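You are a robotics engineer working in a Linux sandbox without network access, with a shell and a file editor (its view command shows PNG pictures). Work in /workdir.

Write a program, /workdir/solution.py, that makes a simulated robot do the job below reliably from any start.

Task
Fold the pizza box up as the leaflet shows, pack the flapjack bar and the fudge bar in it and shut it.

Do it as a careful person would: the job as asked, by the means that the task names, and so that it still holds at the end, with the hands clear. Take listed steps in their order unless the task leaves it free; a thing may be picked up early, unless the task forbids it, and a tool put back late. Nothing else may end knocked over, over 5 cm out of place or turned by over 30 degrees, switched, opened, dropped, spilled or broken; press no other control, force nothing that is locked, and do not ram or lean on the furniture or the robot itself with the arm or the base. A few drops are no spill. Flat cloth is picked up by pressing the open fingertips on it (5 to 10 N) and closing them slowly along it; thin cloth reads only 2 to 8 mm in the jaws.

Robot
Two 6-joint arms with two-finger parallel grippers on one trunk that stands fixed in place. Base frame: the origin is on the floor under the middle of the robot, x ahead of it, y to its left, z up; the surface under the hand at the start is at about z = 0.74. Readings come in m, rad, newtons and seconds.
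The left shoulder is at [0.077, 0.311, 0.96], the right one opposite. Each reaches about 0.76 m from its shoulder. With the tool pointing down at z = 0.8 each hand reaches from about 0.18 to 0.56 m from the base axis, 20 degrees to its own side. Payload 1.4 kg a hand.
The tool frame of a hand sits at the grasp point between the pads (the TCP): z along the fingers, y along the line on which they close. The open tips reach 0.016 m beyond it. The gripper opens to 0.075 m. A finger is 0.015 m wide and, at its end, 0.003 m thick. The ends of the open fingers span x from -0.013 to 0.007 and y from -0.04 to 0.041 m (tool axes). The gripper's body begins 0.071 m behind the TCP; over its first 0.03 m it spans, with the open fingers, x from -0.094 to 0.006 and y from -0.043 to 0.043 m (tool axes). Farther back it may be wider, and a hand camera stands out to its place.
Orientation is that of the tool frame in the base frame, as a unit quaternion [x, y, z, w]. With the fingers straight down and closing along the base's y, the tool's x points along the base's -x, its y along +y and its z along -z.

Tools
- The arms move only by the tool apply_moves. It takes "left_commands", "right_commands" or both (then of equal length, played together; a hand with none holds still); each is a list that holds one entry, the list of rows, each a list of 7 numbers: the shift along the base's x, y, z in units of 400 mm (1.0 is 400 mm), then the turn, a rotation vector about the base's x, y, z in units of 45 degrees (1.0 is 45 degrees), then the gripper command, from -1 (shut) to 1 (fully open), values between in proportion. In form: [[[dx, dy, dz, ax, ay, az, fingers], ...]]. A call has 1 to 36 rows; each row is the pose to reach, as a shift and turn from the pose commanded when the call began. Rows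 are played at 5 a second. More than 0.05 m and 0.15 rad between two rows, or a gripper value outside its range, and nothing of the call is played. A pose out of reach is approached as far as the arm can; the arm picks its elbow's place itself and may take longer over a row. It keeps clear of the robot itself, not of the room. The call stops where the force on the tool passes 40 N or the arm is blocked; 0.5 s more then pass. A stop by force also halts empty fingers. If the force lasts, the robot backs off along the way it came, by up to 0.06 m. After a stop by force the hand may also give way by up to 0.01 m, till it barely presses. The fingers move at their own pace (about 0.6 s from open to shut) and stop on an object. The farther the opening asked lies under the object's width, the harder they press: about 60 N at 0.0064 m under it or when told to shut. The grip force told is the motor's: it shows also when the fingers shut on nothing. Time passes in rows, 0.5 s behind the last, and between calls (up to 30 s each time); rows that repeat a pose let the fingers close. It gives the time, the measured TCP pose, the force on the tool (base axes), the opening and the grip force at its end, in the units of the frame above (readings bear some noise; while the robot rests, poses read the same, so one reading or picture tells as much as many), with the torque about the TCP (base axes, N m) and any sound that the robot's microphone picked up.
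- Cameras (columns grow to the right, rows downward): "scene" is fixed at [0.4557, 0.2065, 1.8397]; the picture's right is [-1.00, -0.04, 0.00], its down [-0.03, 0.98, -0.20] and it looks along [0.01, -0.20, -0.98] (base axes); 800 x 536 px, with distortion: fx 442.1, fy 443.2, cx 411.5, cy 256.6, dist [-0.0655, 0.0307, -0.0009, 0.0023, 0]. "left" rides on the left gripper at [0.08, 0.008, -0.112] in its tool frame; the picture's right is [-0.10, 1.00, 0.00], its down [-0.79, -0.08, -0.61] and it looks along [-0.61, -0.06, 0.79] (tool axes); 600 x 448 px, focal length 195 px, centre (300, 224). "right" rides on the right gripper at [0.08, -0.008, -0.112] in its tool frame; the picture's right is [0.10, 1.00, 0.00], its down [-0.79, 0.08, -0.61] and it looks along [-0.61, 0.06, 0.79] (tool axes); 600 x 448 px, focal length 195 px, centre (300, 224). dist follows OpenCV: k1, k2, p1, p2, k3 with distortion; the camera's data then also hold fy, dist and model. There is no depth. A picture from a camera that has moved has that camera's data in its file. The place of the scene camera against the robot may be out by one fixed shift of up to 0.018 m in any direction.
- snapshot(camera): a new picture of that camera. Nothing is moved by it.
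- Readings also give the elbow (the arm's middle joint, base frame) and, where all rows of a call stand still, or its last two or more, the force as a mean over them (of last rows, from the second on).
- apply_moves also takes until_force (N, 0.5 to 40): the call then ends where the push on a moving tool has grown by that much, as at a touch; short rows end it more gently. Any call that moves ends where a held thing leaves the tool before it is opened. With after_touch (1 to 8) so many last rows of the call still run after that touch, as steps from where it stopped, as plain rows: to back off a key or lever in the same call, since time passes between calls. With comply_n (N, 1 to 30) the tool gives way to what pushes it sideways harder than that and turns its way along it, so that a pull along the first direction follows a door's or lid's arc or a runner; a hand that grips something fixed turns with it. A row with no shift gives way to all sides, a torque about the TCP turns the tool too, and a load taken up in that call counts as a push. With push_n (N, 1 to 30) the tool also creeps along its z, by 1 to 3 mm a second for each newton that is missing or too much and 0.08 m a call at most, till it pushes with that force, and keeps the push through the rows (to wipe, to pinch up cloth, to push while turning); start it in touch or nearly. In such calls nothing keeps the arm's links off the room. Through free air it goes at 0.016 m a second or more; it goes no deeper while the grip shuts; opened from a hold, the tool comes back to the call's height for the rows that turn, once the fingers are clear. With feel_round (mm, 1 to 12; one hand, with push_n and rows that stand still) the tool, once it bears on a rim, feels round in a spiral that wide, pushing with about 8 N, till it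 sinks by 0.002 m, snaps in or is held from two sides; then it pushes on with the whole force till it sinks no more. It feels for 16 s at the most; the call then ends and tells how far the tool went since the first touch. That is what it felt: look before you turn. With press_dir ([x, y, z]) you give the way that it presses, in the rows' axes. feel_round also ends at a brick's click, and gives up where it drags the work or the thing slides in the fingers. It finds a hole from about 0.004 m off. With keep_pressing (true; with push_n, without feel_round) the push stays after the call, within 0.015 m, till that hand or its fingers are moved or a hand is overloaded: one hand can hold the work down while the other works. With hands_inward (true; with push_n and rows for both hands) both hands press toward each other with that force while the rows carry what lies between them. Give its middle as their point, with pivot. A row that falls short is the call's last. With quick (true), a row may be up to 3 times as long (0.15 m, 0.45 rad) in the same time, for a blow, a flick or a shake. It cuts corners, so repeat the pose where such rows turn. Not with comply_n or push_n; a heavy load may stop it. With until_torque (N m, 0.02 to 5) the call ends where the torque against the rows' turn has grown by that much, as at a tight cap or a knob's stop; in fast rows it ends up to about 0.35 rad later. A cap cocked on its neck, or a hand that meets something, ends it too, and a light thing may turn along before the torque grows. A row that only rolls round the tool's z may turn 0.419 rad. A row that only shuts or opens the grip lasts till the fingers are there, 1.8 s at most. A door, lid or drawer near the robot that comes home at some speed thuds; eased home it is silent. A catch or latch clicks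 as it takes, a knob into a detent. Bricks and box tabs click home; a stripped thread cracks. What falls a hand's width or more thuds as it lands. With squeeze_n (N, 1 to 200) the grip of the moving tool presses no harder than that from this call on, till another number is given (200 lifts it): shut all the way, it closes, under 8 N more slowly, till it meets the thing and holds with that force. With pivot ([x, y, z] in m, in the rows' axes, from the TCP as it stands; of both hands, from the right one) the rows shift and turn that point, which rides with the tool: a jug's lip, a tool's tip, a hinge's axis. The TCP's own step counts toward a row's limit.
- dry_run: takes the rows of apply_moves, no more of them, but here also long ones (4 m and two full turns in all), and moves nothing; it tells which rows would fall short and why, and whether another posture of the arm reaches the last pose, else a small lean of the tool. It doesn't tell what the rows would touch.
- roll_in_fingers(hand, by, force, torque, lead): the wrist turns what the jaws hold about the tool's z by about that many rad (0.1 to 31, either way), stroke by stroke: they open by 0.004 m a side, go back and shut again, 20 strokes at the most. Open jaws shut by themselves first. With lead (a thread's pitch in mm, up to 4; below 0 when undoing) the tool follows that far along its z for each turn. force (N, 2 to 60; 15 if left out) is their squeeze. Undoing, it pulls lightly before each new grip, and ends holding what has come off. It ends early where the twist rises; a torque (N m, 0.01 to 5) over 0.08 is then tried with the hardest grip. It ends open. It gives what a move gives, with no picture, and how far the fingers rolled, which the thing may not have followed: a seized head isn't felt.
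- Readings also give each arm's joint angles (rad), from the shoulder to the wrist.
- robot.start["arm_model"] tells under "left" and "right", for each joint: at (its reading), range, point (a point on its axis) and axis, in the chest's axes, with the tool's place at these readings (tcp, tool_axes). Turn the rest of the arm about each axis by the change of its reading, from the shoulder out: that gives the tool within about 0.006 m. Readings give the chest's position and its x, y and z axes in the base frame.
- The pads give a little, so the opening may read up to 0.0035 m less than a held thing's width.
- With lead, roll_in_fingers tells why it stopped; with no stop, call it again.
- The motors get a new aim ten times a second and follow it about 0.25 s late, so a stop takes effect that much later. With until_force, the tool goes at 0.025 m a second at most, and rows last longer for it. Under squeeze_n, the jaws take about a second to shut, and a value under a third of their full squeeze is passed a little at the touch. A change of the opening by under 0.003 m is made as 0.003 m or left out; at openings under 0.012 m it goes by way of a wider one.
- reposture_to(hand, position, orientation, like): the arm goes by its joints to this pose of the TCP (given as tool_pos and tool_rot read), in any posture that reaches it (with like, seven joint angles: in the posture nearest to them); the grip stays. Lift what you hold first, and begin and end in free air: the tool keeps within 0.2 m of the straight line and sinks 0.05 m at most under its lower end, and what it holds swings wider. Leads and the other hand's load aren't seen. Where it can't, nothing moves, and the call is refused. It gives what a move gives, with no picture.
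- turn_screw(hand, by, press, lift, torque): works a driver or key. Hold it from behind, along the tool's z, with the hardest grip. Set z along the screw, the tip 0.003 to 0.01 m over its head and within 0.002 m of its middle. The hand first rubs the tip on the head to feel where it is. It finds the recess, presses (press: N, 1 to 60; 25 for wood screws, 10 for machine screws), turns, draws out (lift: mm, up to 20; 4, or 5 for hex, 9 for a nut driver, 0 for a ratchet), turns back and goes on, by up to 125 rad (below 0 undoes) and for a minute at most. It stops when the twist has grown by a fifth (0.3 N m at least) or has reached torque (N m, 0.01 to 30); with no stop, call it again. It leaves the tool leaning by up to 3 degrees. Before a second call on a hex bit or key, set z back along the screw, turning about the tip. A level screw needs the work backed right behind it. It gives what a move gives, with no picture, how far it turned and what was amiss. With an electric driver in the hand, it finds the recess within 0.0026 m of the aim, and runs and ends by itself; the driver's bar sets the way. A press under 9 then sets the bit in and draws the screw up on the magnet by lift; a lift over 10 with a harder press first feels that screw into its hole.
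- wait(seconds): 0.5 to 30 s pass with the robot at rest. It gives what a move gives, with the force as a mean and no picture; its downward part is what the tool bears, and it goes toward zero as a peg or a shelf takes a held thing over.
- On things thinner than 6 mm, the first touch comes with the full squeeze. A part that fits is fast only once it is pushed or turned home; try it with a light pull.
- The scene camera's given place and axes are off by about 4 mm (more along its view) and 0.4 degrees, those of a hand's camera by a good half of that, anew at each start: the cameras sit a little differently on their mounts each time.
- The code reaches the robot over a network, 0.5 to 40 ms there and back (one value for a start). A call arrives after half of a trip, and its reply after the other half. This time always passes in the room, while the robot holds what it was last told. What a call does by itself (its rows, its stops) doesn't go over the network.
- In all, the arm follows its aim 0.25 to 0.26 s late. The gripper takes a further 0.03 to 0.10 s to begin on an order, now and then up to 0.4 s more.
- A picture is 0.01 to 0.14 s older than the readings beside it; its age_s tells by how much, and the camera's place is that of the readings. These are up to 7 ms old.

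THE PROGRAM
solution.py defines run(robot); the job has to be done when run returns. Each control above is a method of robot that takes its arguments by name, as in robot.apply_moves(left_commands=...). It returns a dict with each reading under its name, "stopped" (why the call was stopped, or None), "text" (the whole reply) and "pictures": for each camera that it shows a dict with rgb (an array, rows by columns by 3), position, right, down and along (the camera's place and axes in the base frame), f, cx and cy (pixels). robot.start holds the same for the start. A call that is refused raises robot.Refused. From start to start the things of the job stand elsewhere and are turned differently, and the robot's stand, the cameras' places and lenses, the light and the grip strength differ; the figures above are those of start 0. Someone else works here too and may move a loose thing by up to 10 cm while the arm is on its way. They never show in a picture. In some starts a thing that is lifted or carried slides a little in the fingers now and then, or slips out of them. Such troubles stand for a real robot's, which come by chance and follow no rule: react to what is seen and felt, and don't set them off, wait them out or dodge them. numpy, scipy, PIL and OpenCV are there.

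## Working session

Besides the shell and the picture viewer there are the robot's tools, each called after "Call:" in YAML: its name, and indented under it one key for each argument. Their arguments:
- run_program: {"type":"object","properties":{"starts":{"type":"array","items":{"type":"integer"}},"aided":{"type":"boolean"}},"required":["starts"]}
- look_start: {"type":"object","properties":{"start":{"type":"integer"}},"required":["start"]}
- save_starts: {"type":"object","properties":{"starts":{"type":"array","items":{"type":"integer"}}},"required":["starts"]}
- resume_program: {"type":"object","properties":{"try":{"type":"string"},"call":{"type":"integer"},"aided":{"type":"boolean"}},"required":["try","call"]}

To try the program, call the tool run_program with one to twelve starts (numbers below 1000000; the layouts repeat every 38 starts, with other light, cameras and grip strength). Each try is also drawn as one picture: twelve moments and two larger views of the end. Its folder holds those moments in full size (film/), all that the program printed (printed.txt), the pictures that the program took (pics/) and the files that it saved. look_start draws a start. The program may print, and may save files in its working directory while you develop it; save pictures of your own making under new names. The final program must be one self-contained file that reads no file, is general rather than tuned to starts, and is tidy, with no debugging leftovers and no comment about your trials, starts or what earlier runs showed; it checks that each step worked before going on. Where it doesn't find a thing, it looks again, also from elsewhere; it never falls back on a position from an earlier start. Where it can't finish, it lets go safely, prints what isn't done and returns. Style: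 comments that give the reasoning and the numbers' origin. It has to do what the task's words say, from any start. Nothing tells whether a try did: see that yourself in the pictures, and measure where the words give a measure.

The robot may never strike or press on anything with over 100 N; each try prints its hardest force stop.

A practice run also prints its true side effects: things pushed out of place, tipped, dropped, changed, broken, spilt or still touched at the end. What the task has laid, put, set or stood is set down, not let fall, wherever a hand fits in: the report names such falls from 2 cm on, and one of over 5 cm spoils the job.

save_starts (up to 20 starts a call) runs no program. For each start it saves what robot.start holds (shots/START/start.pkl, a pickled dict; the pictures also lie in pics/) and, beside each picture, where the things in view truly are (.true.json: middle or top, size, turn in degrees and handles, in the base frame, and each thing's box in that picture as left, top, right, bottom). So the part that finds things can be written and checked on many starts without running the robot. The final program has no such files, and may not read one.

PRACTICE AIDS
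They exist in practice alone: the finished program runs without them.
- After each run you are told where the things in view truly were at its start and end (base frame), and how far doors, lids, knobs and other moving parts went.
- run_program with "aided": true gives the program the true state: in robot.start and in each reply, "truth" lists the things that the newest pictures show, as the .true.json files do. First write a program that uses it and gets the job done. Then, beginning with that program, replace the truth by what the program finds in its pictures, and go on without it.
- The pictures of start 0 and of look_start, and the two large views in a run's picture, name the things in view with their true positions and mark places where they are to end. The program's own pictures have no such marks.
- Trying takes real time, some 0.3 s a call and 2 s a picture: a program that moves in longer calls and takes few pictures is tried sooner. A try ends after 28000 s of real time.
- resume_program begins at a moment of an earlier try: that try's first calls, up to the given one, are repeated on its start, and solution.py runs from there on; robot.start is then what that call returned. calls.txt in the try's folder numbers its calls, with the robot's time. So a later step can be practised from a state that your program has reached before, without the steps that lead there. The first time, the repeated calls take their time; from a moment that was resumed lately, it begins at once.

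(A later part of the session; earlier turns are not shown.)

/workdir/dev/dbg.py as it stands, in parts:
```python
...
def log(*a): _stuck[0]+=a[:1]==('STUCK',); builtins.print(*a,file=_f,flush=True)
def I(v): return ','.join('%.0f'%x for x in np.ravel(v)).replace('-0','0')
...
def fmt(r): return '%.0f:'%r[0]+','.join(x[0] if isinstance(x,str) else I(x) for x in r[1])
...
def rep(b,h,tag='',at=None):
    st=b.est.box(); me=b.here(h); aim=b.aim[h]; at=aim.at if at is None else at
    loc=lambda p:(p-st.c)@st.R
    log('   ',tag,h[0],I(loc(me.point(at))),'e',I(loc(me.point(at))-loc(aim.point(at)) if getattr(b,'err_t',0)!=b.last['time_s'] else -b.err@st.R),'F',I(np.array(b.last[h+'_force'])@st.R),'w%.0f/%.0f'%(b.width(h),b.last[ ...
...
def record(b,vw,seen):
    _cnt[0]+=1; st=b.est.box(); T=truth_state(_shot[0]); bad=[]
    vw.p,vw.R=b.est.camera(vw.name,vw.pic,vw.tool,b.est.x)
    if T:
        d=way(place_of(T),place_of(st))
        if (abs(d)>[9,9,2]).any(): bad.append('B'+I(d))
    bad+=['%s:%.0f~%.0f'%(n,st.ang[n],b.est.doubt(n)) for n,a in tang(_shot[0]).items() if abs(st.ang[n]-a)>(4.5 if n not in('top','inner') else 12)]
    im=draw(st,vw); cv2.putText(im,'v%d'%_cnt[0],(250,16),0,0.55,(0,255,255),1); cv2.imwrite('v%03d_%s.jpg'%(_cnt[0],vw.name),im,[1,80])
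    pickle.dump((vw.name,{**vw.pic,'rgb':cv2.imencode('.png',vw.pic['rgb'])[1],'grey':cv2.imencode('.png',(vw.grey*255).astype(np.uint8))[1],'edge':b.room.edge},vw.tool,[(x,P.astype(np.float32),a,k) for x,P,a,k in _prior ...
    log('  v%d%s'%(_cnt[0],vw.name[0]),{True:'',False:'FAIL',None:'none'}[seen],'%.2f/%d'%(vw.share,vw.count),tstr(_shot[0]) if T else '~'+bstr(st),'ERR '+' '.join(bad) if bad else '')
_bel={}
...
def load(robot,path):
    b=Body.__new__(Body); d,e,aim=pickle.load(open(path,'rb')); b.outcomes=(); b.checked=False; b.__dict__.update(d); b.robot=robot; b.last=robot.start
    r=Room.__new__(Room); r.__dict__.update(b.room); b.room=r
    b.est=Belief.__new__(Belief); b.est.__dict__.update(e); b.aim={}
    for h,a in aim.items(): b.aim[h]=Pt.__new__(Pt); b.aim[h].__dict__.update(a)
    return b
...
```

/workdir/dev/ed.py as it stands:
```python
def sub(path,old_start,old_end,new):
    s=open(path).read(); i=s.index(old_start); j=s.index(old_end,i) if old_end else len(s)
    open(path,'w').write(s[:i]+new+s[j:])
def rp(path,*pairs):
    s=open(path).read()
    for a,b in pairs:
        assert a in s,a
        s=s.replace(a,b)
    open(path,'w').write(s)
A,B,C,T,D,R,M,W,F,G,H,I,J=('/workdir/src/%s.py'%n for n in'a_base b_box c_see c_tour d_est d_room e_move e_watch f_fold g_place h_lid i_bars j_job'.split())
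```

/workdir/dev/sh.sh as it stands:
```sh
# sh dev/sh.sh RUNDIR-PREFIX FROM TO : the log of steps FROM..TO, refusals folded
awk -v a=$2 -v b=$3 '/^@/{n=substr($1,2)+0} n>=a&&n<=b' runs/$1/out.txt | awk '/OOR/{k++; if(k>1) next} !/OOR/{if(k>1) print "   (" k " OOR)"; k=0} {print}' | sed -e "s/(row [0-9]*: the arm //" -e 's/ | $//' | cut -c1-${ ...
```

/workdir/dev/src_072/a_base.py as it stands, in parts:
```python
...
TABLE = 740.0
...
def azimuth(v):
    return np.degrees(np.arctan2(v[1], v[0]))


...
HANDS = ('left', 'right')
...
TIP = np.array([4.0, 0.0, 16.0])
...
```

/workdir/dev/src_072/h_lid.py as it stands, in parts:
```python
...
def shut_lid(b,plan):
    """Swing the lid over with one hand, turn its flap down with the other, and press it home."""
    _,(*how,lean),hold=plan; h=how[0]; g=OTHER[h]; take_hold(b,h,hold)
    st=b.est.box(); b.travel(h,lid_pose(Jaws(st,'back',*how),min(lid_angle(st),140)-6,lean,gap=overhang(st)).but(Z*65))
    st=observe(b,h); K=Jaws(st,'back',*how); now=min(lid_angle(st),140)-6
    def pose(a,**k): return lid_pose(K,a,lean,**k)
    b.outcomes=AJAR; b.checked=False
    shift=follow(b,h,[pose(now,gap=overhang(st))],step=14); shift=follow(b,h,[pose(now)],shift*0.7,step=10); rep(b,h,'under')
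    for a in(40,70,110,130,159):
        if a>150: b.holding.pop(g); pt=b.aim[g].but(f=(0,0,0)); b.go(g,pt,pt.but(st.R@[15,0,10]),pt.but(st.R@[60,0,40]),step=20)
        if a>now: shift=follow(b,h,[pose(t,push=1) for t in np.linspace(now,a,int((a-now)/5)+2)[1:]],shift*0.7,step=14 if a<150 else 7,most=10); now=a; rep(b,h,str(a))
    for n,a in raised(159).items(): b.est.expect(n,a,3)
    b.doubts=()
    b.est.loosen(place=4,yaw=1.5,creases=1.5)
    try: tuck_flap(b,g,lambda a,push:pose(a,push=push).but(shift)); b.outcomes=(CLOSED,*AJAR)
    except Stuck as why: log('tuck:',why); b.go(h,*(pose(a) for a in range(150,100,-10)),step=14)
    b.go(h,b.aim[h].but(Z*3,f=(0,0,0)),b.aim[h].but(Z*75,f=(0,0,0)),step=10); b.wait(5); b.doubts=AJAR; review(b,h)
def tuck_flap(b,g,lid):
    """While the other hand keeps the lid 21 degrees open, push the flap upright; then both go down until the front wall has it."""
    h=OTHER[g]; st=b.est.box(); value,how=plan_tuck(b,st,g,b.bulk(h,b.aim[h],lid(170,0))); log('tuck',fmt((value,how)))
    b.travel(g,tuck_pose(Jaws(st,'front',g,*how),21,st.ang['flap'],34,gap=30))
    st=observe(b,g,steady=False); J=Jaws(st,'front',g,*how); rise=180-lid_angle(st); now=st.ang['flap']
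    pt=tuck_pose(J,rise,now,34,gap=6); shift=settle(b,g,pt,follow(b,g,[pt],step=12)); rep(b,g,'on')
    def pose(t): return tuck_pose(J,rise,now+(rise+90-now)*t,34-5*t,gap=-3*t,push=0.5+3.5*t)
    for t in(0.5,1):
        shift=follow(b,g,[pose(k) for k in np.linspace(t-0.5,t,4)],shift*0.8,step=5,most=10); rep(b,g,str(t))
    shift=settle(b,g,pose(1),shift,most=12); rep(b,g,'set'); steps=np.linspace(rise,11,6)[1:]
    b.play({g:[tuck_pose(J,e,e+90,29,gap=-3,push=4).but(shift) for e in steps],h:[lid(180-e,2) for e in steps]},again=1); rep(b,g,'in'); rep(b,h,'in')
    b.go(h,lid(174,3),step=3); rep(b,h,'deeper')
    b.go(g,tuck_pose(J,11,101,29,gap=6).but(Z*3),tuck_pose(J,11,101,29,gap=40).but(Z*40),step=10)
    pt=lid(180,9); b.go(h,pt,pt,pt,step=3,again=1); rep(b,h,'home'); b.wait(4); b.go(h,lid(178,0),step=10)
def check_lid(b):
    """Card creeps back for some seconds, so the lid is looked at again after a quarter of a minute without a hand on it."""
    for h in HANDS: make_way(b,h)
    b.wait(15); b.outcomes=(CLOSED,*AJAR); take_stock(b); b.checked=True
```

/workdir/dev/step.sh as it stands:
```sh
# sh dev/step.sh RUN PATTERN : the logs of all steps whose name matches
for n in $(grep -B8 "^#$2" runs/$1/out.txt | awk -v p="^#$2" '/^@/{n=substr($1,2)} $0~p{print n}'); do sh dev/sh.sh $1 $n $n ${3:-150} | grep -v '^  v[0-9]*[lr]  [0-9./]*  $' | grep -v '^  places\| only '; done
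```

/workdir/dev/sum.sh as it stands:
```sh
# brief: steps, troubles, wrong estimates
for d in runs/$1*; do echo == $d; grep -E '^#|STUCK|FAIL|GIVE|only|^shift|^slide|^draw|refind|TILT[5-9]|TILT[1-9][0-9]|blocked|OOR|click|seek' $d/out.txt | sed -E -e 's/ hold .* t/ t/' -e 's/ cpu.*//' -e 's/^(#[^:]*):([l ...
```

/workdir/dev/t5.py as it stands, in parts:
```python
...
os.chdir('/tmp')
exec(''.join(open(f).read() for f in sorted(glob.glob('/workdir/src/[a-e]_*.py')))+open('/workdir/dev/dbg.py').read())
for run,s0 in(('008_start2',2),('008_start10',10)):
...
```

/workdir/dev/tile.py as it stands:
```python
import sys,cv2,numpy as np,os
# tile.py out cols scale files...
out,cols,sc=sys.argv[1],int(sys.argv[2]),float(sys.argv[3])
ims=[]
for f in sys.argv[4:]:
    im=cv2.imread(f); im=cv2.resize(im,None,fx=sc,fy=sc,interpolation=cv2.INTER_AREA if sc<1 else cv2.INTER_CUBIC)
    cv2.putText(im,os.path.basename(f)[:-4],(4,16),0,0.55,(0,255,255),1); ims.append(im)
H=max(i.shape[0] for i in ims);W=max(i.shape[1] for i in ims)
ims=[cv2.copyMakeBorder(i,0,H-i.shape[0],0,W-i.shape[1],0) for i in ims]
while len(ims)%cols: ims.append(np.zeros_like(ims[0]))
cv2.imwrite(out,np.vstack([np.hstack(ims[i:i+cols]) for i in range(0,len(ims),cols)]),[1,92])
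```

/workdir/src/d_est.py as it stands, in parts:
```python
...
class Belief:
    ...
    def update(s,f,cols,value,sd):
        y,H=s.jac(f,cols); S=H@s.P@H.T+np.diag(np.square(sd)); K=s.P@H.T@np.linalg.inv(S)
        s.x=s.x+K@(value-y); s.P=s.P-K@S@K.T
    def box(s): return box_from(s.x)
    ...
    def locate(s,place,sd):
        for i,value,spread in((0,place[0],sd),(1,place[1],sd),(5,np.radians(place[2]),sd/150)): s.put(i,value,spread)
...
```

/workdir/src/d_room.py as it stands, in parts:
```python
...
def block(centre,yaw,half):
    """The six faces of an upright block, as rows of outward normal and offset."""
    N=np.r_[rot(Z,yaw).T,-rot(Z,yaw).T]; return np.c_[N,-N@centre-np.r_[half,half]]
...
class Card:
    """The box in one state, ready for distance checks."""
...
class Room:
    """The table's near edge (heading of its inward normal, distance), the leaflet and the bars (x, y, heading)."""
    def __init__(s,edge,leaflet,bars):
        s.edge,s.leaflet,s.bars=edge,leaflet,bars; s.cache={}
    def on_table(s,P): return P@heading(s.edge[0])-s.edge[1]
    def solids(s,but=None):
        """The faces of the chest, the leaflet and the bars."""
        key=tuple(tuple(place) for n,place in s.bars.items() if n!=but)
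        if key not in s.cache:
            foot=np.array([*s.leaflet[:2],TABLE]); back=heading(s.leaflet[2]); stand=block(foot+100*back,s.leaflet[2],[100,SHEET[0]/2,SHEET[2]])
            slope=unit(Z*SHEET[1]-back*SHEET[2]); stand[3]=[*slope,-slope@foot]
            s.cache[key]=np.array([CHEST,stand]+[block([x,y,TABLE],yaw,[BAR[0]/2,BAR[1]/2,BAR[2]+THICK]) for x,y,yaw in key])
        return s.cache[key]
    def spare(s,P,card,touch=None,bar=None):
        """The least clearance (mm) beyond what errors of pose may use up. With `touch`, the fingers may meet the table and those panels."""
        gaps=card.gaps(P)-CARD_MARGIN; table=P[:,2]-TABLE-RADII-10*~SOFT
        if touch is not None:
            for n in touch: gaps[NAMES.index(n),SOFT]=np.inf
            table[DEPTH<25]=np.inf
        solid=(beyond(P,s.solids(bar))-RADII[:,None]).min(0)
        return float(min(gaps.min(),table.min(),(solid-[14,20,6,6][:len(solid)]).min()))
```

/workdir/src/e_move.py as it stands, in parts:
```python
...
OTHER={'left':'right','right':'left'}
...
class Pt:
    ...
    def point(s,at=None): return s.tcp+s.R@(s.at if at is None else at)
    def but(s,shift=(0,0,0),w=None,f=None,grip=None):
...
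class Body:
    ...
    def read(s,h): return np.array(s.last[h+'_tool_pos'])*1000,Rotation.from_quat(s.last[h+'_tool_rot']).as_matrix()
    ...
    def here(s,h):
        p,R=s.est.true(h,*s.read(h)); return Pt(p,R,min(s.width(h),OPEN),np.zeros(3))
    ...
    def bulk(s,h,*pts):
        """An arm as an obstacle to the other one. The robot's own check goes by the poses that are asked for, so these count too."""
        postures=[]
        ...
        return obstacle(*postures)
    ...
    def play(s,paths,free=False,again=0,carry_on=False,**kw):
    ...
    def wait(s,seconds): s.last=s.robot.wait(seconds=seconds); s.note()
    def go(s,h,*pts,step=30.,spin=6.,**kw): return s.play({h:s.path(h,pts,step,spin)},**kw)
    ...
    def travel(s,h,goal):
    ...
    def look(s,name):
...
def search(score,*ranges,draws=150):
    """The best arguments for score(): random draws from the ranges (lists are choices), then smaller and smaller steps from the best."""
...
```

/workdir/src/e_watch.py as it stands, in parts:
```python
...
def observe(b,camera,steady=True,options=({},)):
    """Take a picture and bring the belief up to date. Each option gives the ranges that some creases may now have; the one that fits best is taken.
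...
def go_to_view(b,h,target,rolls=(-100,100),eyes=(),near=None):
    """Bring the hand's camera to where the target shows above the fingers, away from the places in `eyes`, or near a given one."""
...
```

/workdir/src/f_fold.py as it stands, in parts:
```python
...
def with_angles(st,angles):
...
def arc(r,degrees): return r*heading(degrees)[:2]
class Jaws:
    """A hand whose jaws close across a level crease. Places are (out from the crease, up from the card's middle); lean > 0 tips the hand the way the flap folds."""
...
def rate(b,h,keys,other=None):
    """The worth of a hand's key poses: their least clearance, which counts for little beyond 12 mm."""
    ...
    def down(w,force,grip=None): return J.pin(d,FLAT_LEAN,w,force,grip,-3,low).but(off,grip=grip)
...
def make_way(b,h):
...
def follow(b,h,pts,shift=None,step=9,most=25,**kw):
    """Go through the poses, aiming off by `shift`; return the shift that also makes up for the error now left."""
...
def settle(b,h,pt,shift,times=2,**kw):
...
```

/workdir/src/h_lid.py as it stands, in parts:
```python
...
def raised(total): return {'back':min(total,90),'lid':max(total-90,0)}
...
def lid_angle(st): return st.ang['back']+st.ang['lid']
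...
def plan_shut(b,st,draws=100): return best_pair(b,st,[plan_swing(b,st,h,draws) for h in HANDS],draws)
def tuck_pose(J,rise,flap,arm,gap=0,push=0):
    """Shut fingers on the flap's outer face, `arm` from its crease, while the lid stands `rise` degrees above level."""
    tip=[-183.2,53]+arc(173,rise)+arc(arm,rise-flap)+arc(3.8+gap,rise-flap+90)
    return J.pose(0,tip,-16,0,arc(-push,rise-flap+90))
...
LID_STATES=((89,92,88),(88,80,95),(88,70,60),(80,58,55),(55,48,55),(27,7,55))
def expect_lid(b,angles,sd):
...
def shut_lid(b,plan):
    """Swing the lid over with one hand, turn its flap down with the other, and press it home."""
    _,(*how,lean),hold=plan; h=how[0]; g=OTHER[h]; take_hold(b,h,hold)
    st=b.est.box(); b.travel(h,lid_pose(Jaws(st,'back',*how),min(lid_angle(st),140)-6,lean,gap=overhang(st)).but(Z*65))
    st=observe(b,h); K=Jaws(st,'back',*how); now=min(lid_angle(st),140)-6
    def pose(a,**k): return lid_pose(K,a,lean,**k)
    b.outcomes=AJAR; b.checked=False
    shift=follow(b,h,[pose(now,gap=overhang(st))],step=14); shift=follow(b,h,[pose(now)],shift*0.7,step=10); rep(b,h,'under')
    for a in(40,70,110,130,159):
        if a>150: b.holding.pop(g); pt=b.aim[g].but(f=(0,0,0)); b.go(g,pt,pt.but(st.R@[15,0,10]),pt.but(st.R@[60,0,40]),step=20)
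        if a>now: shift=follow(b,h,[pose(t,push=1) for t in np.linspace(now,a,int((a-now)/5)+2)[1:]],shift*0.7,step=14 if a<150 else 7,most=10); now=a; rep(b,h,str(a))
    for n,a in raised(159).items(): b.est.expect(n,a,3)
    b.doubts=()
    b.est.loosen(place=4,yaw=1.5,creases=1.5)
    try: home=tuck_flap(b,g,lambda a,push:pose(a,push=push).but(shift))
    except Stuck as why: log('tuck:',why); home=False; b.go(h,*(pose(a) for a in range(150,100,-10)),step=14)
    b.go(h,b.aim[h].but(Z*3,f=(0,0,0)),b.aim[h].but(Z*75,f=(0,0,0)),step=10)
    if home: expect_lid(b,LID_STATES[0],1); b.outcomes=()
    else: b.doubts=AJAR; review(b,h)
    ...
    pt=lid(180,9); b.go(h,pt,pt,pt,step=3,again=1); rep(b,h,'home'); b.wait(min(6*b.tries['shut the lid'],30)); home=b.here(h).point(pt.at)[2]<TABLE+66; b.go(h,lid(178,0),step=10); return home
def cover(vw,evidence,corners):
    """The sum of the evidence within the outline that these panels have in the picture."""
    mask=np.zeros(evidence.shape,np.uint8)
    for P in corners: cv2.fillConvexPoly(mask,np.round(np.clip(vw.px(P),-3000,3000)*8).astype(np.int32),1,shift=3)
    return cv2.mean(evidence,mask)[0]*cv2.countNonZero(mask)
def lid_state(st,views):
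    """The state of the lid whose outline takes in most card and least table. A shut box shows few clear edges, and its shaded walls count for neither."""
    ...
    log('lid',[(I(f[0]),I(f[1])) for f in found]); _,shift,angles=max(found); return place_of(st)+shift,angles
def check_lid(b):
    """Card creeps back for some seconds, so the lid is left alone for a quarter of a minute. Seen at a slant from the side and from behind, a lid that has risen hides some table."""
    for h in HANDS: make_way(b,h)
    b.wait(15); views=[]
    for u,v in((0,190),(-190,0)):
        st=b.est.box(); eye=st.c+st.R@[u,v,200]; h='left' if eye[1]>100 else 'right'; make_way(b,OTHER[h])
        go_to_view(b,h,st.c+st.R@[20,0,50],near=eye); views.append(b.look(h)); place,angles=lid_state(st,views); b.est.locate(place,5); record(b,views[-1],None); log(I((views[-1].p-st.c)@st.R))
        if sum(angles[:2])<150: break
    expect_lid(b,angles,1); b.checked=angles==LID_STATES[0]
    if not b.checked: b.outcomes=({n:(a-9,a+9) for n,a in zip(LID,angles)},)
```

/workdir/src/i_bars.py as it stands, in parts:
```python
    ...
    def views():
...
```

```bash
cd /workdir; python3 dev/tile.py view/a.jpg 3 0.6 runs/080_start13/film/11* runs/080_start1/film/11* runs/080_start4/film/11* runs/080_start13/v126* runs/080_start1/v117* runs/080_start4/v101*; grep -n "class Jaws" -A22 src/f_fold.py; grep -n "^def follow" -A32 src/f_fold.py; grep -n "^def arc" -A2 src/*.py
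```

```text
14:class Jaws:
15-    """A hand whose jaws close across a level crease. Places are (out from the crease, up from the card's middle); lean > 0 tips the hand the way the flap folds."""
16-    def __init__(s,st,crease,h,sign,along,pitch):
17-        s.h,s.sign=h,sign; s.p,out=crease_frame(st,crease,along); s.out=unit(out*[1,1,0]); s.axis=cross(s.out,Z); s.p[2]=TABLE+THICK/2
18-        y=s.out*sign; s.R=rot(y,pitch)@np.array([cross(y,-Z),y,-Z]).T; s.tip=TIP-X*10*ramp(s.R[2,0],-0.1,0.1)
19-    def pose(s,which,place,lean,w,f=(0,0),grip=None):
20-        """which: -1 puts the inner fingertip at the place, 1 the outer one, 0 the point between them."""
21-        return Pt(s.p+s.out*place[0]+Z*place[1],rot(s.axis,lean)@s.R,w,s.tip+Y*which*s.sign*w/2,s.out*f[0]+Z*f[1],grip)
22-    def pin(s,d,lean,w,press=0,grip=None,up=0,both=False):
23-        return s.pose(both-1,[-d,THICK/2+up]+arc(both*w/2,lean),lean,w,(0,-press),grip)
24-    def place(s,p): return np.array([(p-s.p)@s.out,p[2]-s.p[2]])
25-def rate(b,h,keys,other=None):
26-    """The worth of a hand's key poses: their least clearance, which counts for little beyond 12 mm."""
27-    m=np.inf
28-    for pt,card,touch in keys:
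29-        m=min(m,b.spare(h,pt,card,touch,other))
30-        if m<-15: return m
31-    return min(m,12)+0.1*min(m,40)
32-# ---------------------------------------------------------------- folding a flap with one hand
33-FLAT_LEAN,MOST_LEAN=-2.2,46.
34-def pinch_steps(L,d,start,goal,lean0=0.):
35-    """(flap angle, lean of the hand, opening) while one fingertip pins the card d inside the crease and the other carries the flap's edge round."""
36-    out=[]; A=np.array([-d,THICK/2]); lean=lean0
151:def follow(b,h,pts,shift=None,step=9,most=25,**kw):
152-    """Go through the poses, aiming off by `shift`; return the shift that also makes up for the error now left."""
153-    shift=np.zeros(3) if shift is None else shift
154-    b.go(h,*(p.but(shift,grip=p.grip) for p in pts),step=step,again=1,carry_on=True,**kw); err=pts[-1].point()-b.here(h).point(pts[-1].at); b.err=err; b.err_t=b.last['time_s']
155-    shift=shift+0.9*err; return shift*min(1,most/np.linalg.norm(shift))
156-def settle(b,h,pt,shift,times=2,**kw):
157-    for _ in range(times):
158-        if np.linalg.norm(b.err)>2.5: shift=follow(b,h,[pt,pt],shift,**kw)
159-    return shift
160-# ---------------------------------------------------------------- folding a flap with two hands
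161-def scoop_pose(J,L,angle,start,lean,gap=0,force=(0,0)):
162-    """The outer pad behind a flap that stood at `start`: the flap's edge bears on the pad until the flap is the steeper of the two, then the fingertip bears on the flap. `force` is (toward the crease, round it)."""
163-    face=max(angle,90+lean); overlap=np.interp(angle,[35,80],[min(L*np.sin(np.radians(start))+THICK/2,14),14])
164-    tip=arc(L,angle)-arc(overlap,face)+arc(THICK/2*np.cos(np.radians(face-angle))+3*ramp(angle,95,150),face-90)
165-    return J.pose(1,tip+[gap,0],lean,34,arc(-force[0],angle)+arc(force[1],angle+90))
166-def plan_scoop(b,st,name,goal,draws=100):
167-    crease,L,span=FLAPS[name]; now=st.ang[name]; cards=[Card(with_angles(st,{name:a})) for a in(now,min(goal,100),goal)]; touch=(name,PANELS[name][0])
168-    def keys(h,sign,along,pitch,lean):
169-        J=Jaws(st,crease,h,sign,along,pitch); first=scoop_pose(J,L,now,now,lean,gap=9)
170-        return [(first.but(Z*45),cards[0],()),(first,cards[0],touch),(scoop_pose(J,L,min(goal,100),now,lean),cards[1],touch),(scoop_pose(J,L,goal,now,lean),cards[2],touch)]
171-    def plan(h,part):
172-        def score(sign,along,pitch,lean): return rate(b,h,keys(h,sign,along,pitch,lean))-0.06*abs(pitch)-0.05*abs(lean+12)-0.2*max(45-now+lean,0)
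173-        value,how=search(score,[1,-1],part,(-40,40),(-30,15),draws=draws//2)
174-        lo,hi=(-75,125 if st.ang['front']<5 else 60) if name[0]=='s' else (-290,-165)
175-        return value,[h]+how,keys(h,*how),((max(how[1]-reach,lo),min(how[1]+reach,hi)),(-68,68),0)
176-    cuts=np.linspace(*span,4); reach=110 if name[0]=='s' else 60
177-    return best_pair(b,st,[plan(h,tuple(cuts[i:i+2])) for h in HANDS for i in range(3)],draws)
178-def scoop(b,name,plan,goal,force=0,seconds=5):
179-    """Push a flap that stands ajar round to `goal` and keep it there, while the other hand holds the box."""
180-    _,(*how,lean),hold=plan; h=how[0]; crease,L,_=FLAPS[name]; take_hold(b,h,hold)
181-    st=b.est.box(); now=st.ang[name]; b.travel(h,scoop_pose(Jaws(st,crease,*how),L,now,now,lean,gap=9).but(Z*45))
182-    st=observe(b,h); J=Jaws(st,crease,*how); begin=now=max(st.ang[name],0); free=min(goal,130)
183-    def pose(a,**k): return scoop_pose(J,L,a,now,lean,**k)
src/f_fold.py:13:def arc(r,degrees): return r*heading(degrees)[:2]
src/f_fold.py-14-class Jaws:
src/f_fold.py-15-    """A hand whose jaws close across a level crease. Places are (out from the crease, up from the card's middle); lean > 0 tips the hand the way the flap folds."""Traceback (most recent call last):
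  File "/workdir/dev/tile.py", line 6, in <module>
    im=cv2.imread(f); im=cv2.resize(im,None,fx=sc,fy=sc,interpolation=cv2.INTER_AREA if sc<1 else cv2.INTER_CUBIC)
                         ~~~~~~~~~~^^^^^^^^^^^^^^^^^^^^^^^^^^^^^^^^^^^^^^^^^^^^^^^^^^^^^^^^^^^^^^^^^^^^^^^^^^^^^^^
cv2.error: OpenCV(4.12.0) /io/opencv/modules/imgproc/src/resize.cpp:4208: error: (-215:Assertion failed) !ssize.empty() in function 'resize'
```

View /workdir/view/a.jpg

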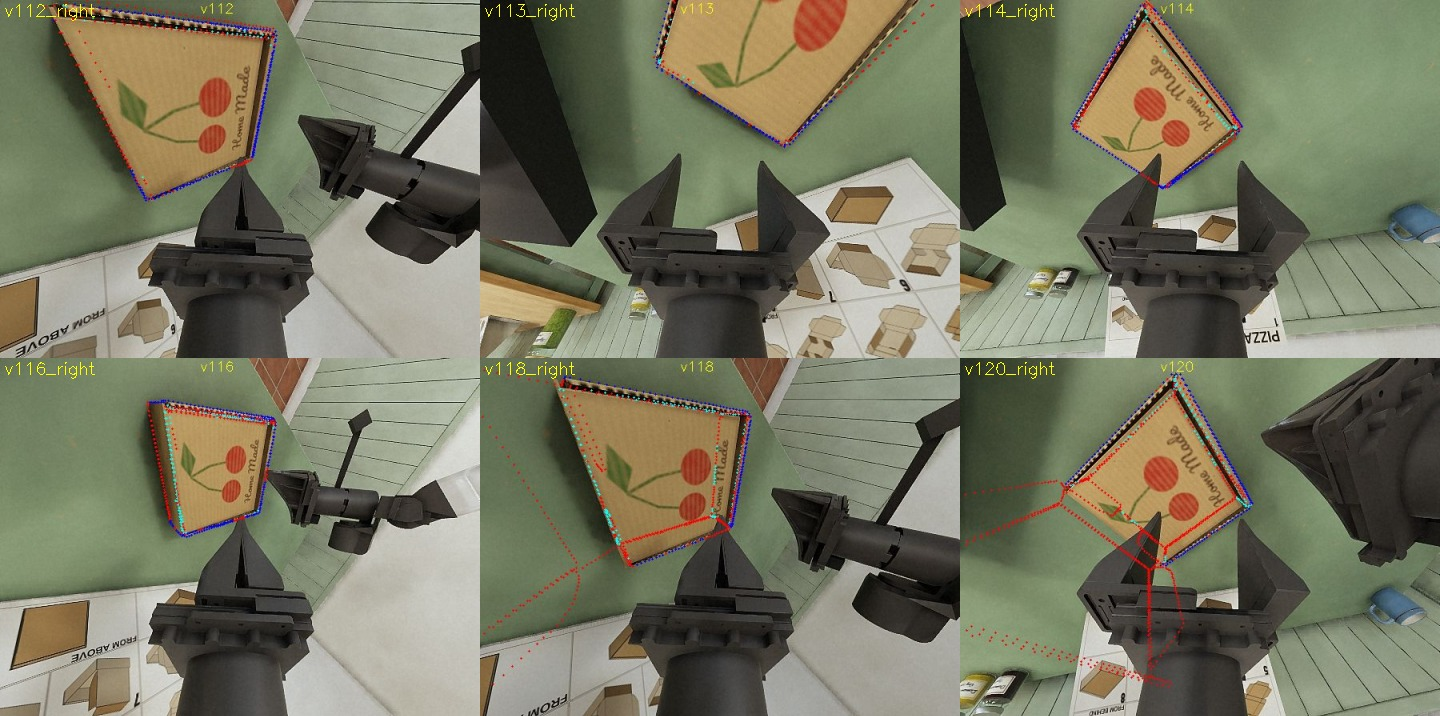

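```bash
cd /workdir; python3 dev/tile.py view/a.jpg 3 0.6 runs/080_start13/film/11*.png runs/080_start1/film/11*.png runs/080_start4/film/11*.png runs/080_start13/v126*.jpg runs/080_start1/v117*.jpg runs/080_start4/v101*.jpg
```

```text
(no output)
```

View /workdir/view/a.jpg

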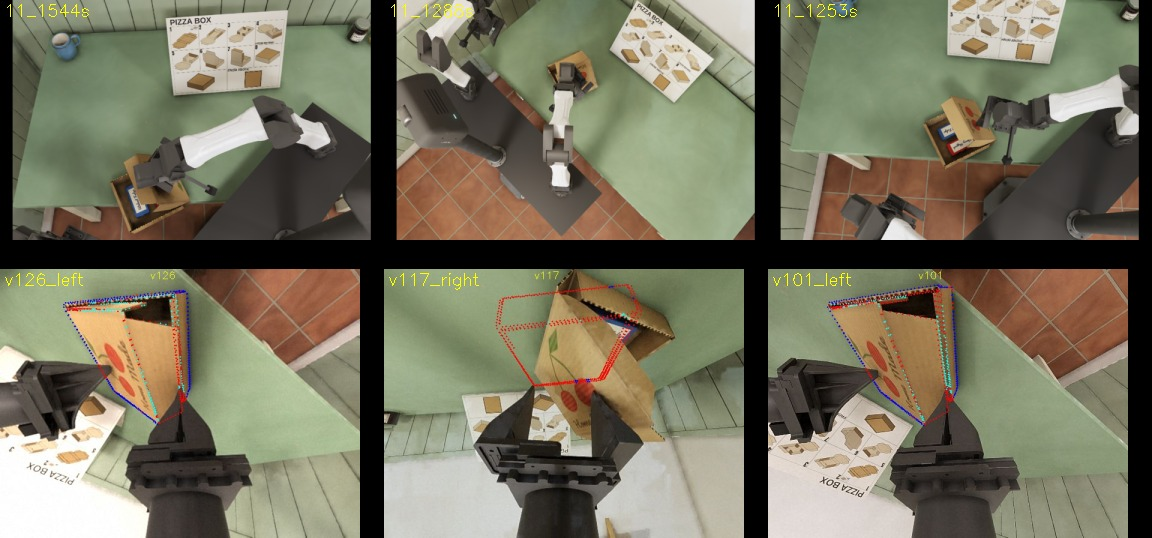

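```bash
cd /workdir; cat > /tmp/e1.py <<'EOF'
exec(open('/workdir/dev/ed.py').read())
sub(H,'def tuck_pose','AJAR=','''TUCK_RISE=24
def tuck_pose(J,rise,flap,gap=0,push=0):
    """Shut fingers reach 15 mm below the flap's edge, while the lid stands `rise` degrees above level, but stay above the rim. The finger's flank is nearly upright, so its push doesn't draw the lid down."""
    edge=[-183.2,53]+arc(173,rise)+arc(45,rise-flap); up=max(edge[1]-15,59)
    return J.pose(0,(edge[0]+4-0.18*max(edge[1]-up,0)+gap,up),-23,0,(-push,0))
def plan_tuck(b,st,h,other,draws=150):
    stages=((TUCK_RISE,st.ang['flap']),(TUCK_RISE,110),(11,101)); cards=[Card(with_angles(st,{**raised(180-e),'flap':a})) for e,a in stages]
    def score(sign,along,pitch):
        J=Jaws(st,'front',h,sign,along,pitch)
        keys=[(tuck_pose(J,*stages[0],gap=25),cards[0],())]+[(tuck_pose(J,*a),c,('flap','lid','top','inner','front')) for a,c in zip(stages,cards)]
        return rate(b,h,keys,other)-0.15*abs(along)-0.05*abs(pitch)
    return search(score,[1,-1],(-25,25),(-45,45),draws=draws)
''')
rp(H,("for a in(40,70,110,130,159):","for a in(40,70,110,130,180-TUCK_RISE):"),("raised(159).items()","raised(180-TUCK_RISE).items()"))
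sub(H,"    try: home=tuck_flap","def cover(",'''    try: tuck_flap(b,g,lambda a,push:pose(a,push=push).but(shift))
    except Stuck as why: log('tuck:',why)
    now=180-np.degrees(np.arcsin(np.clip((b.here(h).point(TIP)[2]-TABLE-56)/80,0,0.6)))
    b.go(h,*(pose(a) for a in np.linspace(now,100,9)[1:]),step=14); b.go(h,pose(100,gap=30).but(Z*100))
    expect_lid(b,LID_STATES[0],1); b.outcomes=()
def tuck_flap(b,g,lid):
    """While the other hand keeps the lid ajar, carry the flap's edge in over the front wall; then the lid goes down until the wall has the flap, and is pressed home."""
    h=OTHER[g]; st=b.est.box(); value,how=plan_tuck(b,st,g,b.bulk(h,b.aim[h],lid(170,0))); log('tuck',fmt((value,how)))
    b.travel(g,tuck_pose(Jaws(st,'front',g,*how),TUCK_RISE,st.ang['flap'],gap=30))
    st=observe(b,g,steady=False); J=Jaws(st,'front',g,*how); rise=180-lid_angle(st); now=st.ang['flap']
    pt=tuck_pose(J,rise,now,gap=7); shift=settle(b,g,pt,follow(b,g,[pt],step=12)); rep(b,g,'on')
    def pose(t): return tuck_pose(J,rise,now+(0.5*rise+100-now)*t,gap=-2*t,push=0.5+2*t)
    for t in(0.5,1):
        shift=follow(b,g,[pose(k) for k in np.linspace(t-0.5,t,4)],shift*0.8,step=5,most=10); rep(b,g,str(t))
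    shift=settle(b,g,pose(1),shift,most=12); rep(b,g,'set'); steps=np.linspace(rise,11,7)[1:]
    b.play({g:[tuck_pose(J,e,np.interp(e,[11,rise],[103,0.5*rise+100]),gap=-2,push=3).but(shift) for e in steps],h:[lid(180-e,2) for e in steps]},again=1); rep(b,g,'in'); rep(b,h,'in')
    b.go(h,lid(174,3),step=3); rep(b,h,'deeper')
    b.go(g,tuck_pose(J,11,101,gap=6).but(Z*3),tuck_pose(J,11,101,gap=65).but(Z*50),step=10)
    pt=lid(180,9); b.go(h,pt,pt,pt,step=3,again=1); rep(b,h,'home'); b.wait(min(6*b.tries['shut the lid'],30))
''')
sub(H,"def check_lid","    expect_lid(b,angles,1)",'''def check_lid(b):
    """Card creeps back for some seconds, so the lid is left alone for a quarter of a minute. Seen at a slant from the side and from behind, a lid that has risen hides some table. Until that is known, the arms keep out of the lid's whole sweep."""
    st=b.est.box(); views=[]; b.room.keep_out=[block(st.c-10*st.R[:,0],azimuth(st.R[:,0]),[115,88,205])]
    try:
        for h in HANDS: make_way(b,h)
        b.wait(15)
        for u,v in((0,220),(-230,0)):
            eye=st.c+st.R@[u,v,210]; h='left' if eye[1]>100 else 'right'; make_way(b,OTHER[h])
            go_to_view(b,h,st.c+st.R@[20,0,50],near=eye); views.append(b.look(h)); record(b,views[-1],None); log(I((views[-1].p-st.c)@st.R))
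        make_way(b,h)
    finally: b.room.keep_out=[]
    place,angles=lid_state(st,views); b.est.locate(place,5)
''')
rp(R,("s.edge,s.leaflet,s.bars=edge,leaflet,bars; s.cache={}","s.edge,s.leaflet,s.bars=edge,leaflet,bars; s.cache={}; s.keep_out=[]"),
 ("        return s.cache[key]","        return np.array([*s.cache[key],*s.keep_out]) if s.keep_out else s.cache[key]"),
 ("[14,20,6,6][:len(solid)]","[14,20,6,6,6][:len(solid)]"))
rp('/workdir/dev/dbg.py',("'%.2f/%d'%(vw.share,vw.count)","'%.2f/%d'%(getattr(vw,'share',0),getattr(vw,'count',0))"),("r=Room.__new__(Room); r.__dict__.update(b.room)","r=Room.__new__(Room); r.keep_out=[]; r.__dict__.update(b.room)"))
EOF
python3 /tmp/e1.py; grep -n "^def make_way" -A8 src/*.py; grep -n "^def come_clear" -A16 src/*.py; sh dev/sum.sh 080_start8 | tail -32
```

```text
src/f_fold.py:140:def make_way(b,h):
src/f_fold.py-141-    let_go(b,h)
src/f_fold.py-142-    if not b.at_rest(h): b.travel(h,rest_pose(h))
src/f_fold.py-143-def take_hold(b,h,how):
src/f_fold.py-144-    """Have the other hand hold the box for hand h. 18 N on the card gives 10 N of friction, twice what a fold takes."""
src/f_fold.py-145-    g=OTHER[h]; let_go(b,h)
src/f_fold.py-146-    if b.holding.get(g)==how: return
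src/f_fold.py-147-    make_way(b,h); let_go(b,g); rim=how[2]>0; b.travel(g,hold_pose(b.est.box(),g,*how,up=35 if rim else 65)); st=observe(b,g)
src/f_fold.py-148-    over=hold_pose(st,g,*how,up=7); shift=follow(b,g,[over],step=14,most=10)
src/f_fold.py:130:def come_clear(b):
src/f_fold.py-131-    """End all pushing, and lift both hands off the work together, so that neither gets in the other's way; then draw them apart."""
src/f_fold.py-132-    b.holding={}; eased={}
src/f_fold.py-133-    for h in HANDS: pt=b.here(h); eased[h]=pt.but(w=max(pt.w,20))
src/f_fold.py-134-    lift=max(TABLE+85-min(pt.point(TIP)[2] for pt in eased.values()),0); near=apart(b.balls('left'),b.bulk('right'))<60
src/f_fold.py-135-    raised={h:pt.but(Z*lift) for h,pt in eased.items() if near or lift>10 and pt.point(TIP)[2]<TABLE+75}
src/f_fold.py-136-    parted={h:pt.but(unit((shoulder(h)-pt.tcp)*[1,1,0])*55) for h,pt in raised.items() if near}
src/f_fold.py-137-    for poses in({h:eased[h] for h in raised},raised,parted):
src/f_fold.py-138-        with suppress(Stuck):
src/f_fold.py-139-            if poses: b.play({h:b.path(h,[pt],step=14) for h,pt in poses.items()},squeeze_n=200,again=1,carry_on=True)
src/f_fold.py-140-def make_way(b,h):
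src/f_fold.py-141-    let_go(b,h)
src/f_fold.py-142-    if not b.at_rest(h): b.travel(h,rest_pose(h))
src/f_fold.py-143-def take_hold(b,h,how):
src/f_fold.py-144-    """Have the other hand hold the box for hand h. 18 N on the card gives 10 N of friction, twice what a fold takes."""
src/f_fold.py-145-    g=OTHER[h]; let_go(b,h)
src/f_fold.py-146-    if b.holding.get(g)==how: return
== runs/080_start8
#pinch side+ 13r t30;#pinch side- 13r t90;#crease side+ 14l t137;#crease side- 15r t170;turn bear+ only -9;shift 387,-215,52 -> 395,-140,75;turn bear+ only 0;shift 396,-141,75 -> 425,-20,45;#turn bear+ 8r t305;#turn bear- 9r t370;#turn fear+ 12l t404;turn fear- only -12;shift 422,-20,45 -> 350,-125,60;#turn fear- 6l t496;#pinch inner 9r t541;#true side+ 13r t578;3x OOR right other arm;#true side- 15r t602;#roll the front 13l t628;#roll the front 12l t748;#true side- 15r t800;#true side+ 13l t818;6x OOR left other arm;STUCK an arm cannot follow its way;#roll the front 13l t853;#true side+ 15l t902;#true side- 14r t929;#roll the front 13l t956;GIVE UP roll the front;
Not done: roll the front, and what follows it.
```

```bash
cd /workdir; sed -n '/^# -* .*front/,$p' src/f_fold.py | head -110
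```

```text
# ---------------------------------------------------------------- the front wall
def curled(total):
    """The three creases of the front as the inner wall goes round."""
    front=np.interp(total,[35,70,110,150,180,210,270],[0,10,42,72,82,87,90]); top=min(0.52*(total-front),90)
    return {'front':front,'top':top,'inner':total-front-top}
def curl_pose(J,total,scoop,gap=0):
    """The inner fingertip behind the inner wall, until that has come up and leans over the ears."""
    a=curled(total); under=max(total,104+scoop)
    tip=arc(53,a['front'])+arc(6.9,a['front']+a['top'])+arc(52.3,total)-arc(np.interp(total,[80,125],[24,20]),under)+arc(np.interp(total,[100,170],[3.5,1.3]),under-90)
    if tip[1]<0.5: tip+=arc((0.5-tip[1])/np.sin(np.radians(under)),under)
    force=[np.interp(total,[30,70,110,148],v) for v in([0,-3,-3,-2.5],[0,1.2,-0.3,-2])]
    return J.pose(-1,tip+[gap,0],np.interp(total,[85,140],[scoop,-15]),np.interp(total,[100,150],[0,62]),force)
# total angle: the inner fingertip's place (out, up), the opening and the force (out, up)
OVER={158:(-35,76,62,-3,-2),168:(-28,68,62,0.5,-3),183:(-27,58,55,1,-5),205:(-30,45,40,1,-6)}
def over_pose(J,total):
    """The fingertip slides out along the inner wall for a long lever, then draws the front wall back off the ears, which it would jam, and presses down."""
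    out,up,w,*force=OVER[total]; return J.pose(-1,(out,up),-15,w,force)
ROLLED={'front':90,'top':82,'inner':97,'side+':89,'side-':89,'fear+':90,'fear-':90}
UNROLLED=(((84,94),(73,83),(95,105)),((74,92),(25,55),(85,120)),((38,66),(10,22),(20,85)),((10,40),(8,18),(15,55)))
def plan_press(b,st,h,other,draws=100):
    st=with_angles(st,ROLLED); return plan_hold(b,st,h,((86,86),(-68,68),52),[Card(st)],other,draws,26)
def wedged(st): return st.ang['front']>75 and st.ang['front']+bend(st,'inner')>215
def plan_roll(b,st,draws=100):
    touch=('front','top','inner','fear+','fear-'); cards=[Card(st)]+[Card(with_angles(st,curled(a))) for a in(110,158,205,270)]
    def keys(h,sign,along,pitch,scoop):
        J=Jaws(st,'front',h,sign,along,pitch); first=roll_start(J,st,scoop); poses=curl_pose(J,110,scoop),over_pose(J,158),over_pose(J,205),J.pose(1,(1.3,16),0,35)
        return [(first.but(Z*50),cards[0],()),(first,cards[0],touch)]+[(pt,c,touch) for pt,c in zip(poses,cards[1:])][2*wedged(st):]
    def plan(h,span):
        def worth(sign,along,pitch,scoop): return rate(b,h,keys(h,sign,along,pitch,scoop))-0.1*abs(pitch+20*sign*np.sign(along))-0.1*(scoop+40)-0.08*(45-abs(along))
        score,how=search(worth,[1,-1],span,(-40,40),(-40,-22),draws=draws*2//3)
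        if score>-15: score=min(score,plan_press(b,st,OTHER[h],b.bulk(h,Jaws(st,'front',h,*how[:3]).pose(0,(-3,10),0,9)),draws//2)[0]+3)
        return score,[h]+how,keys(h,*how),((-42,10),(-65,65),0)
    return best_pair(b,st,[plan(h,span) for h in HANDS for span in((-45,-20),(20,45))],draws)
def roll_start(J,st,scoop):
    """Where the fingers begin: before the inner wall's edge, or astride the wall if an earlier go has left it standing."""
    if st.ang['front']<30: return curl_pose(J,st.ang['front']+bend(st,'inner'),scoop,gap=18).but(f=(0,0,0))
    if wedged(st): return J.pose(1,(14,45),-10,68)
    return curl_pose(J,118,scoop,gap=18).but(f=(0,0,0))
def roll_over(b,plan):
    """Carry the inner wall's edge up, over the ears and down, then seat its tabs."""
    _,(*how,scoop),hold=plan; h=how[0]; take_hold(b,h,hold)
    st=b.est.box(); b.travel(h,roll_start(Jaws(st,'front',*how),st,scoop).but(Z*50)); st=observe(b,h)
    J=Jaws(st,'front',*how); last=min(st.ang['front']+bend(st,'inner'),118); clicks=max(b.clicks+1,2); loose={n:(72,92) for n in ROLLED if n[-1] in'+-'}
    b.outcomes=tuple({**dict(zip(('front','top','inner'),ranges)),**loose} for ranges in UNROLLED)
    shift=follow(b,h,[roll_start(J,st,scoop)],step=14)
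    if not wedged(st):
        for a in(a for a in(80,115,140) if a>last):
            shift=follow(b,h,[curl_pose(J,t,scoop) for t in np.linspace(last,a,6)[1:]],shift*0.7,step=8 if a<100 else 4,most=12,squeeze_n=20); rep(b,h,str(a)); last=a
        pt=over_pose(J,158); shift=settle(b,h,pt,follow(b,h,[pt,pt],shift*0.7,step=4,most=16),1,most=16); shift-=J.out*(shift@J.out); rep(b,h,'158')
        for a in(168,183,205): shift=follow(b,h,[over_pose(J,a)]*2,shift*0.7,step=3,most=12); rep(b,h,str(a))
        if b.err[2]<-7: b.go(h,*[b.aim[h].but(f=J.out*5-Z*14)]*3,step=3,again=1,carry_on=True); rep(b,h,'harder')
    heard=b.clicks; close_wall(b,h,J,shift*[1,1,0])
    if b.width(h)<5: b.outcomes=b.outcomes[2:]
    try: seat_tabs(b,h,J,clicks)
    finally:
        if b.clicks>=heard+2: b.locked=True; b.est.fix(ROLLED); b.outcomes=({},)
    b.go(h,*[b.here(h).but(w=26 if b.locked else 60)]*2,squeeze_n=200,again=1,carry_on=True); come_clear(b); make_way(b,OTHER[h]); st=review(b,h)
    if b.clicks>=2 and st.ang['front']+bend(st,'inner')>258: b.locked=True; b.est.fix(ROLLED)
def close_wall(b,h,J,shift):
    """Work the jaws down over the double wall and squeeze it, in turns. Fingertips on the floor would jam, so they are lifted off it first."""
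    for down in(10,16,22):
        wedge=[J.pose(1,(1.3,z),lean,35,(-1,-down*part)).but(shift) for z,lean,part in((34,-10,0.5),(22,-5,1),(16,0,1),(16,0,1))]
        b.go(h,*wedge,step=4,again=3,carry_on=True,squeeze_n=20); rep(b,h,'down'); deep=J.place(b.here(h).point(J.tip))[1]<20
        if deep: b.go(h,*[J.pose(1,(1.3,16),0,35).but(shift/2)]*3,again=1,carry_on=True); rep(b,h,'up')
        b.go(h,*[J.pose(1,(1.3,16),0,9,(0,0 if deep else -6)).but(shift/2,grip=0)]*6,step=5,again=2,carry_on=True,squeeze_n=55); rep(b,h,'hard')
        if b.width(h)<13: break
def seat_tabs(b,h,J,clicks):
    """Squeeze the double wall until the tabs are over their slots, and have the other hand press them in."""
    if not 5<b.width(h)<16: return
    g=OTHER[h]; clamp=J.pose(0,(J.place(b.here(h).point(J.tip))[0],10),0,9,(0,-8))
    for n,a in ROLLED.items(): b.est.expect(n,a,2)
    b.go(h,clamp,clamp,clamp,again=1,carry_on=True,squeeze_n=200); rep(b,h,'eased')
    pt=b.aim[g].but(f=(0,0,0)); del b.holding[g]; b.go(g,pt,pt.but(Z*65),step=20); value,how=plan_press(b,b.est.box(),g,b.bulk(h),200); log('press %.0f'%value,I(how))
    b.est.loosen(place=5,yaw=1.5); b.travel(g,hold_pose(b.est.box(),g,*how,up=35)); st=observe(b,g,steady=False)
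    for u in(86,88.5,83.5):
        over=hold_pose(st,g,u,*how[1:],up=7); shift=settle(b,g,over,follow(b,g,[over],step=14,most=10),most=10)*[1,1,0]
        for f in(15,30):
            pt=hold_pose(st,g,u,*how[1:],press=f).but(shift); b.go(g,pt,pt,pt,again=1); rep(b,g,str(f))
        b.wait(1.5)
        if b.clicks<clicks: b.go(h,*[clamp.but(w=14)]*3,again=1,carry_on=True); rep(b,h,'loose')
        if b.clicks>=clicks: return b.go(g,over)
        b.go(h,*[clamp]*3); b.go(g,over)
```

```bash
cd /workdir; sh dev/step.sh 080_start8 roll 150 | cut -c1-150 | head -64
```

```text
@15 628.0
#roll the front 13:l,1,45,-20,-40 hold -25,-11,0,13,-4,-69 t628 cpu212
  v57r  0.82/187  ERR fear-:82~4
    hold r -32,-9,1 e -9,4,-2 F -2,1,25 w0/45
  v58l  0.82/135  ERR fear-:82~5
    80 l 155,46,49 e 0,1,-1 F 5,-5,-3 w0/45 | front=17 top=26 inner=33
    115 l 116,46,78 e -3,1,2 F 3,1,-1 w19/0 | front=53 side-=79 fear-=80
    140 l 84,46,81 e -6,1,2 F 3,3,2 w50/0 | front=78 side+=82 fear+=87 fear-=86
    158 l 56,46,76 e 0,1,-2 F 4,4,3 w62/0 | front=92 top=30 inner=37 fear+=105 fear-=100
    168 l 60,45,71 e -3,0,2 F -1,1,5 w62/1 | inner=44 fear+=96 fear-=97
    183 l 63,45,62 e -2,0,2 F -1,5,8 w57/2 | front=89 top=27 inner=66 fear+=91 fear-=93
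    205 l 61,46,48 e -1,1,2 F 1,2,9 w39/1 | front=91 inner=91 side-=82 fear+=93
    down l 91,45,34 e -5,2,17 F 5,5,20 w35/6 | inner=104 fear-=92
    hard l 89,43,34 e -6,-1,17 F 0,1,14 w19/43 | top=39 inner=115 side+=86 side-=86 fear+=90 fear-=90
    down l 91,57,2 e -5,14,-15 F 5,4,13 w35/2 | top=34
    up l 94,55,6 e -1,11,-11 F 0,1,-2 w35/3
    hard l 95,54,7 e 1,10,-10 F -2,-2,-2 w8/59 | top=57 inner=123 side+=88 side-=88
    eased l 89,55,5 e -1,10,-7 F 0,-1,9 w10/4
press 11 86,-57,52,-2,20,0
  v59r  0.90/82 top=60 inner=120 ERR top:82~2 inner:97~2
    15 r 69,-59,36 e -19,-2,-18 F -4,2,10 w2/1 | top=67 inner=112
    30 r 61,-60,28 e -26,-3,-27 F -1,1,21 w1/0 | top=71 inner=108
    loose l 90,55,4 e 1,10,-7 F 0,0,11 w14/0
   !! row 2 (left hand): the held thing left the tool|ose 
    15 r 94,-66,87 e 10,-10,33 F 0,0,1 w2/0 | top=70 inner=110
    30 r 66,-65,50 e -18,-10,-5 F 0,0,1 w2/0
    loose l 91,54,6 e 1,9,-6 F 0,-1,7 w15/0 | top=65 inner=112
   !! row 2 (left hand): the held thing left the tool|ose 
   !! row 2 (left hand): the held thing left the tool|ose 
   !! row 1 (left hand): the held thing left the tool|ose 
   !! row 2 (left hand): the held thing left the tool|ose 
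    15 r 63,-59,29 e -21,-1,-26 F 2,-1,7 w2/0 | inner=116
    30 r 59,-59,25 e -25,-2,-30 F 0,1,19 w1/0
    loose l 90,52,5 e 1,8,-6 F -1,-1,4 w14/1 | top=63 inner=111
  v60l  0.91/161 front=52 top=40 inner=70 side+=84 side-=83 fear+=83 fear-=83 ERR top:18~4
  v61l  0.98/103  ERR top:19~3 inner:84~5
  v62l  0.81/129  ERR top:19~3 inner:84~4
@16 747.5
#roll the front 12:l,1,45,-20,-40 hold -12,42,0,11,17,-53 t748 cpu220
  v63r  0.87/177  ERR top:20~3 inner:85~3
    hold r -19,42,0 e -9,3,-2 F -4,2,22 w0/45
  v64l  0.81/150  ERR top:20~3 inner:86~3
    140 l 79,51,77 e -10,6,-1 F 1,3,1 w50/0
    158 l 54,44,76 e -2,-1,-1 F 0,2,0 w62/0
    168 l 68,41,64 e 4,-4,-5 F -1,-1,3 w62/0 | front=36 top=41 inner=73
    183 l 77,42,52 e 12,-3,-7 F 2,0,3 w56/0 | front=26 top=43 inner=78
    205 l 88,41,40 e 27,-4,-7 F 5,1,7 w39/3 | front=14 top=51 inner=84 side+=86
    down l 80,60,5 e -2,13,-12 F 3,4,7 w36/1 | front=32 top=59 inner=114 side-=81 fear+=111 fear-=96
    up l 84,57,7 e -3,12,-10 F -3,-1,-2 w36/0 | front=30 side+=84 fear+=109
    hard l 91,49,15 e 4,3,-2 F -1,-3,-1 w2/59 | front=21 top=40 inner=73 fear+=91 fear-=83
  v65l  0.84/161 front=27 top=31 inner=57 fear+=83 B355,-126,60 ERR front:40~6 top:16~4
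  v66l  0.90/144  ERR front:32~2 top:16~4
  v67l  0.63/103  ERR top:16~4
@19 852.6
#roll the front 13:l,1,45,-20,-40 hold -18,21,0,19,11,-40 t853 cpu234
  v72r  0.93/194 B357,-130,60 ERR top:18~3
    hold r -25,23,1 e -7,2,-1 F -1,0,22 w0/45
  v73l  0.88/183  ERR top:18~3
    140 l 79,53,74 e -11,8,-4 F 2,5,-1 w49/0 | front=38 top=37 inner=67
    158 l 56,46,77 e -1,1,-1 F 0,4,1 w63/0 | inner=70
    168 l 68,43,63 e 4,-2,-6 F 0,1,3 w63/0 | front=26 top=39 inner=72
    183 l 75,44,51 e 10,-1,-8 F 0,3,2 w56/0 | front=18 top=42 inner=80
    205 l 81,44,37 e 19,-1,-10 F 3,0,4 w40/0 | front=16 top=56 inner=99 fear+=88 fear-=88
    down l 80,60,4 e -3,15,-13 F 2,2,8 w36/0 | front=30 top=59 inner=117 side+=80 side-=81 fear+=105 fear-=93
```

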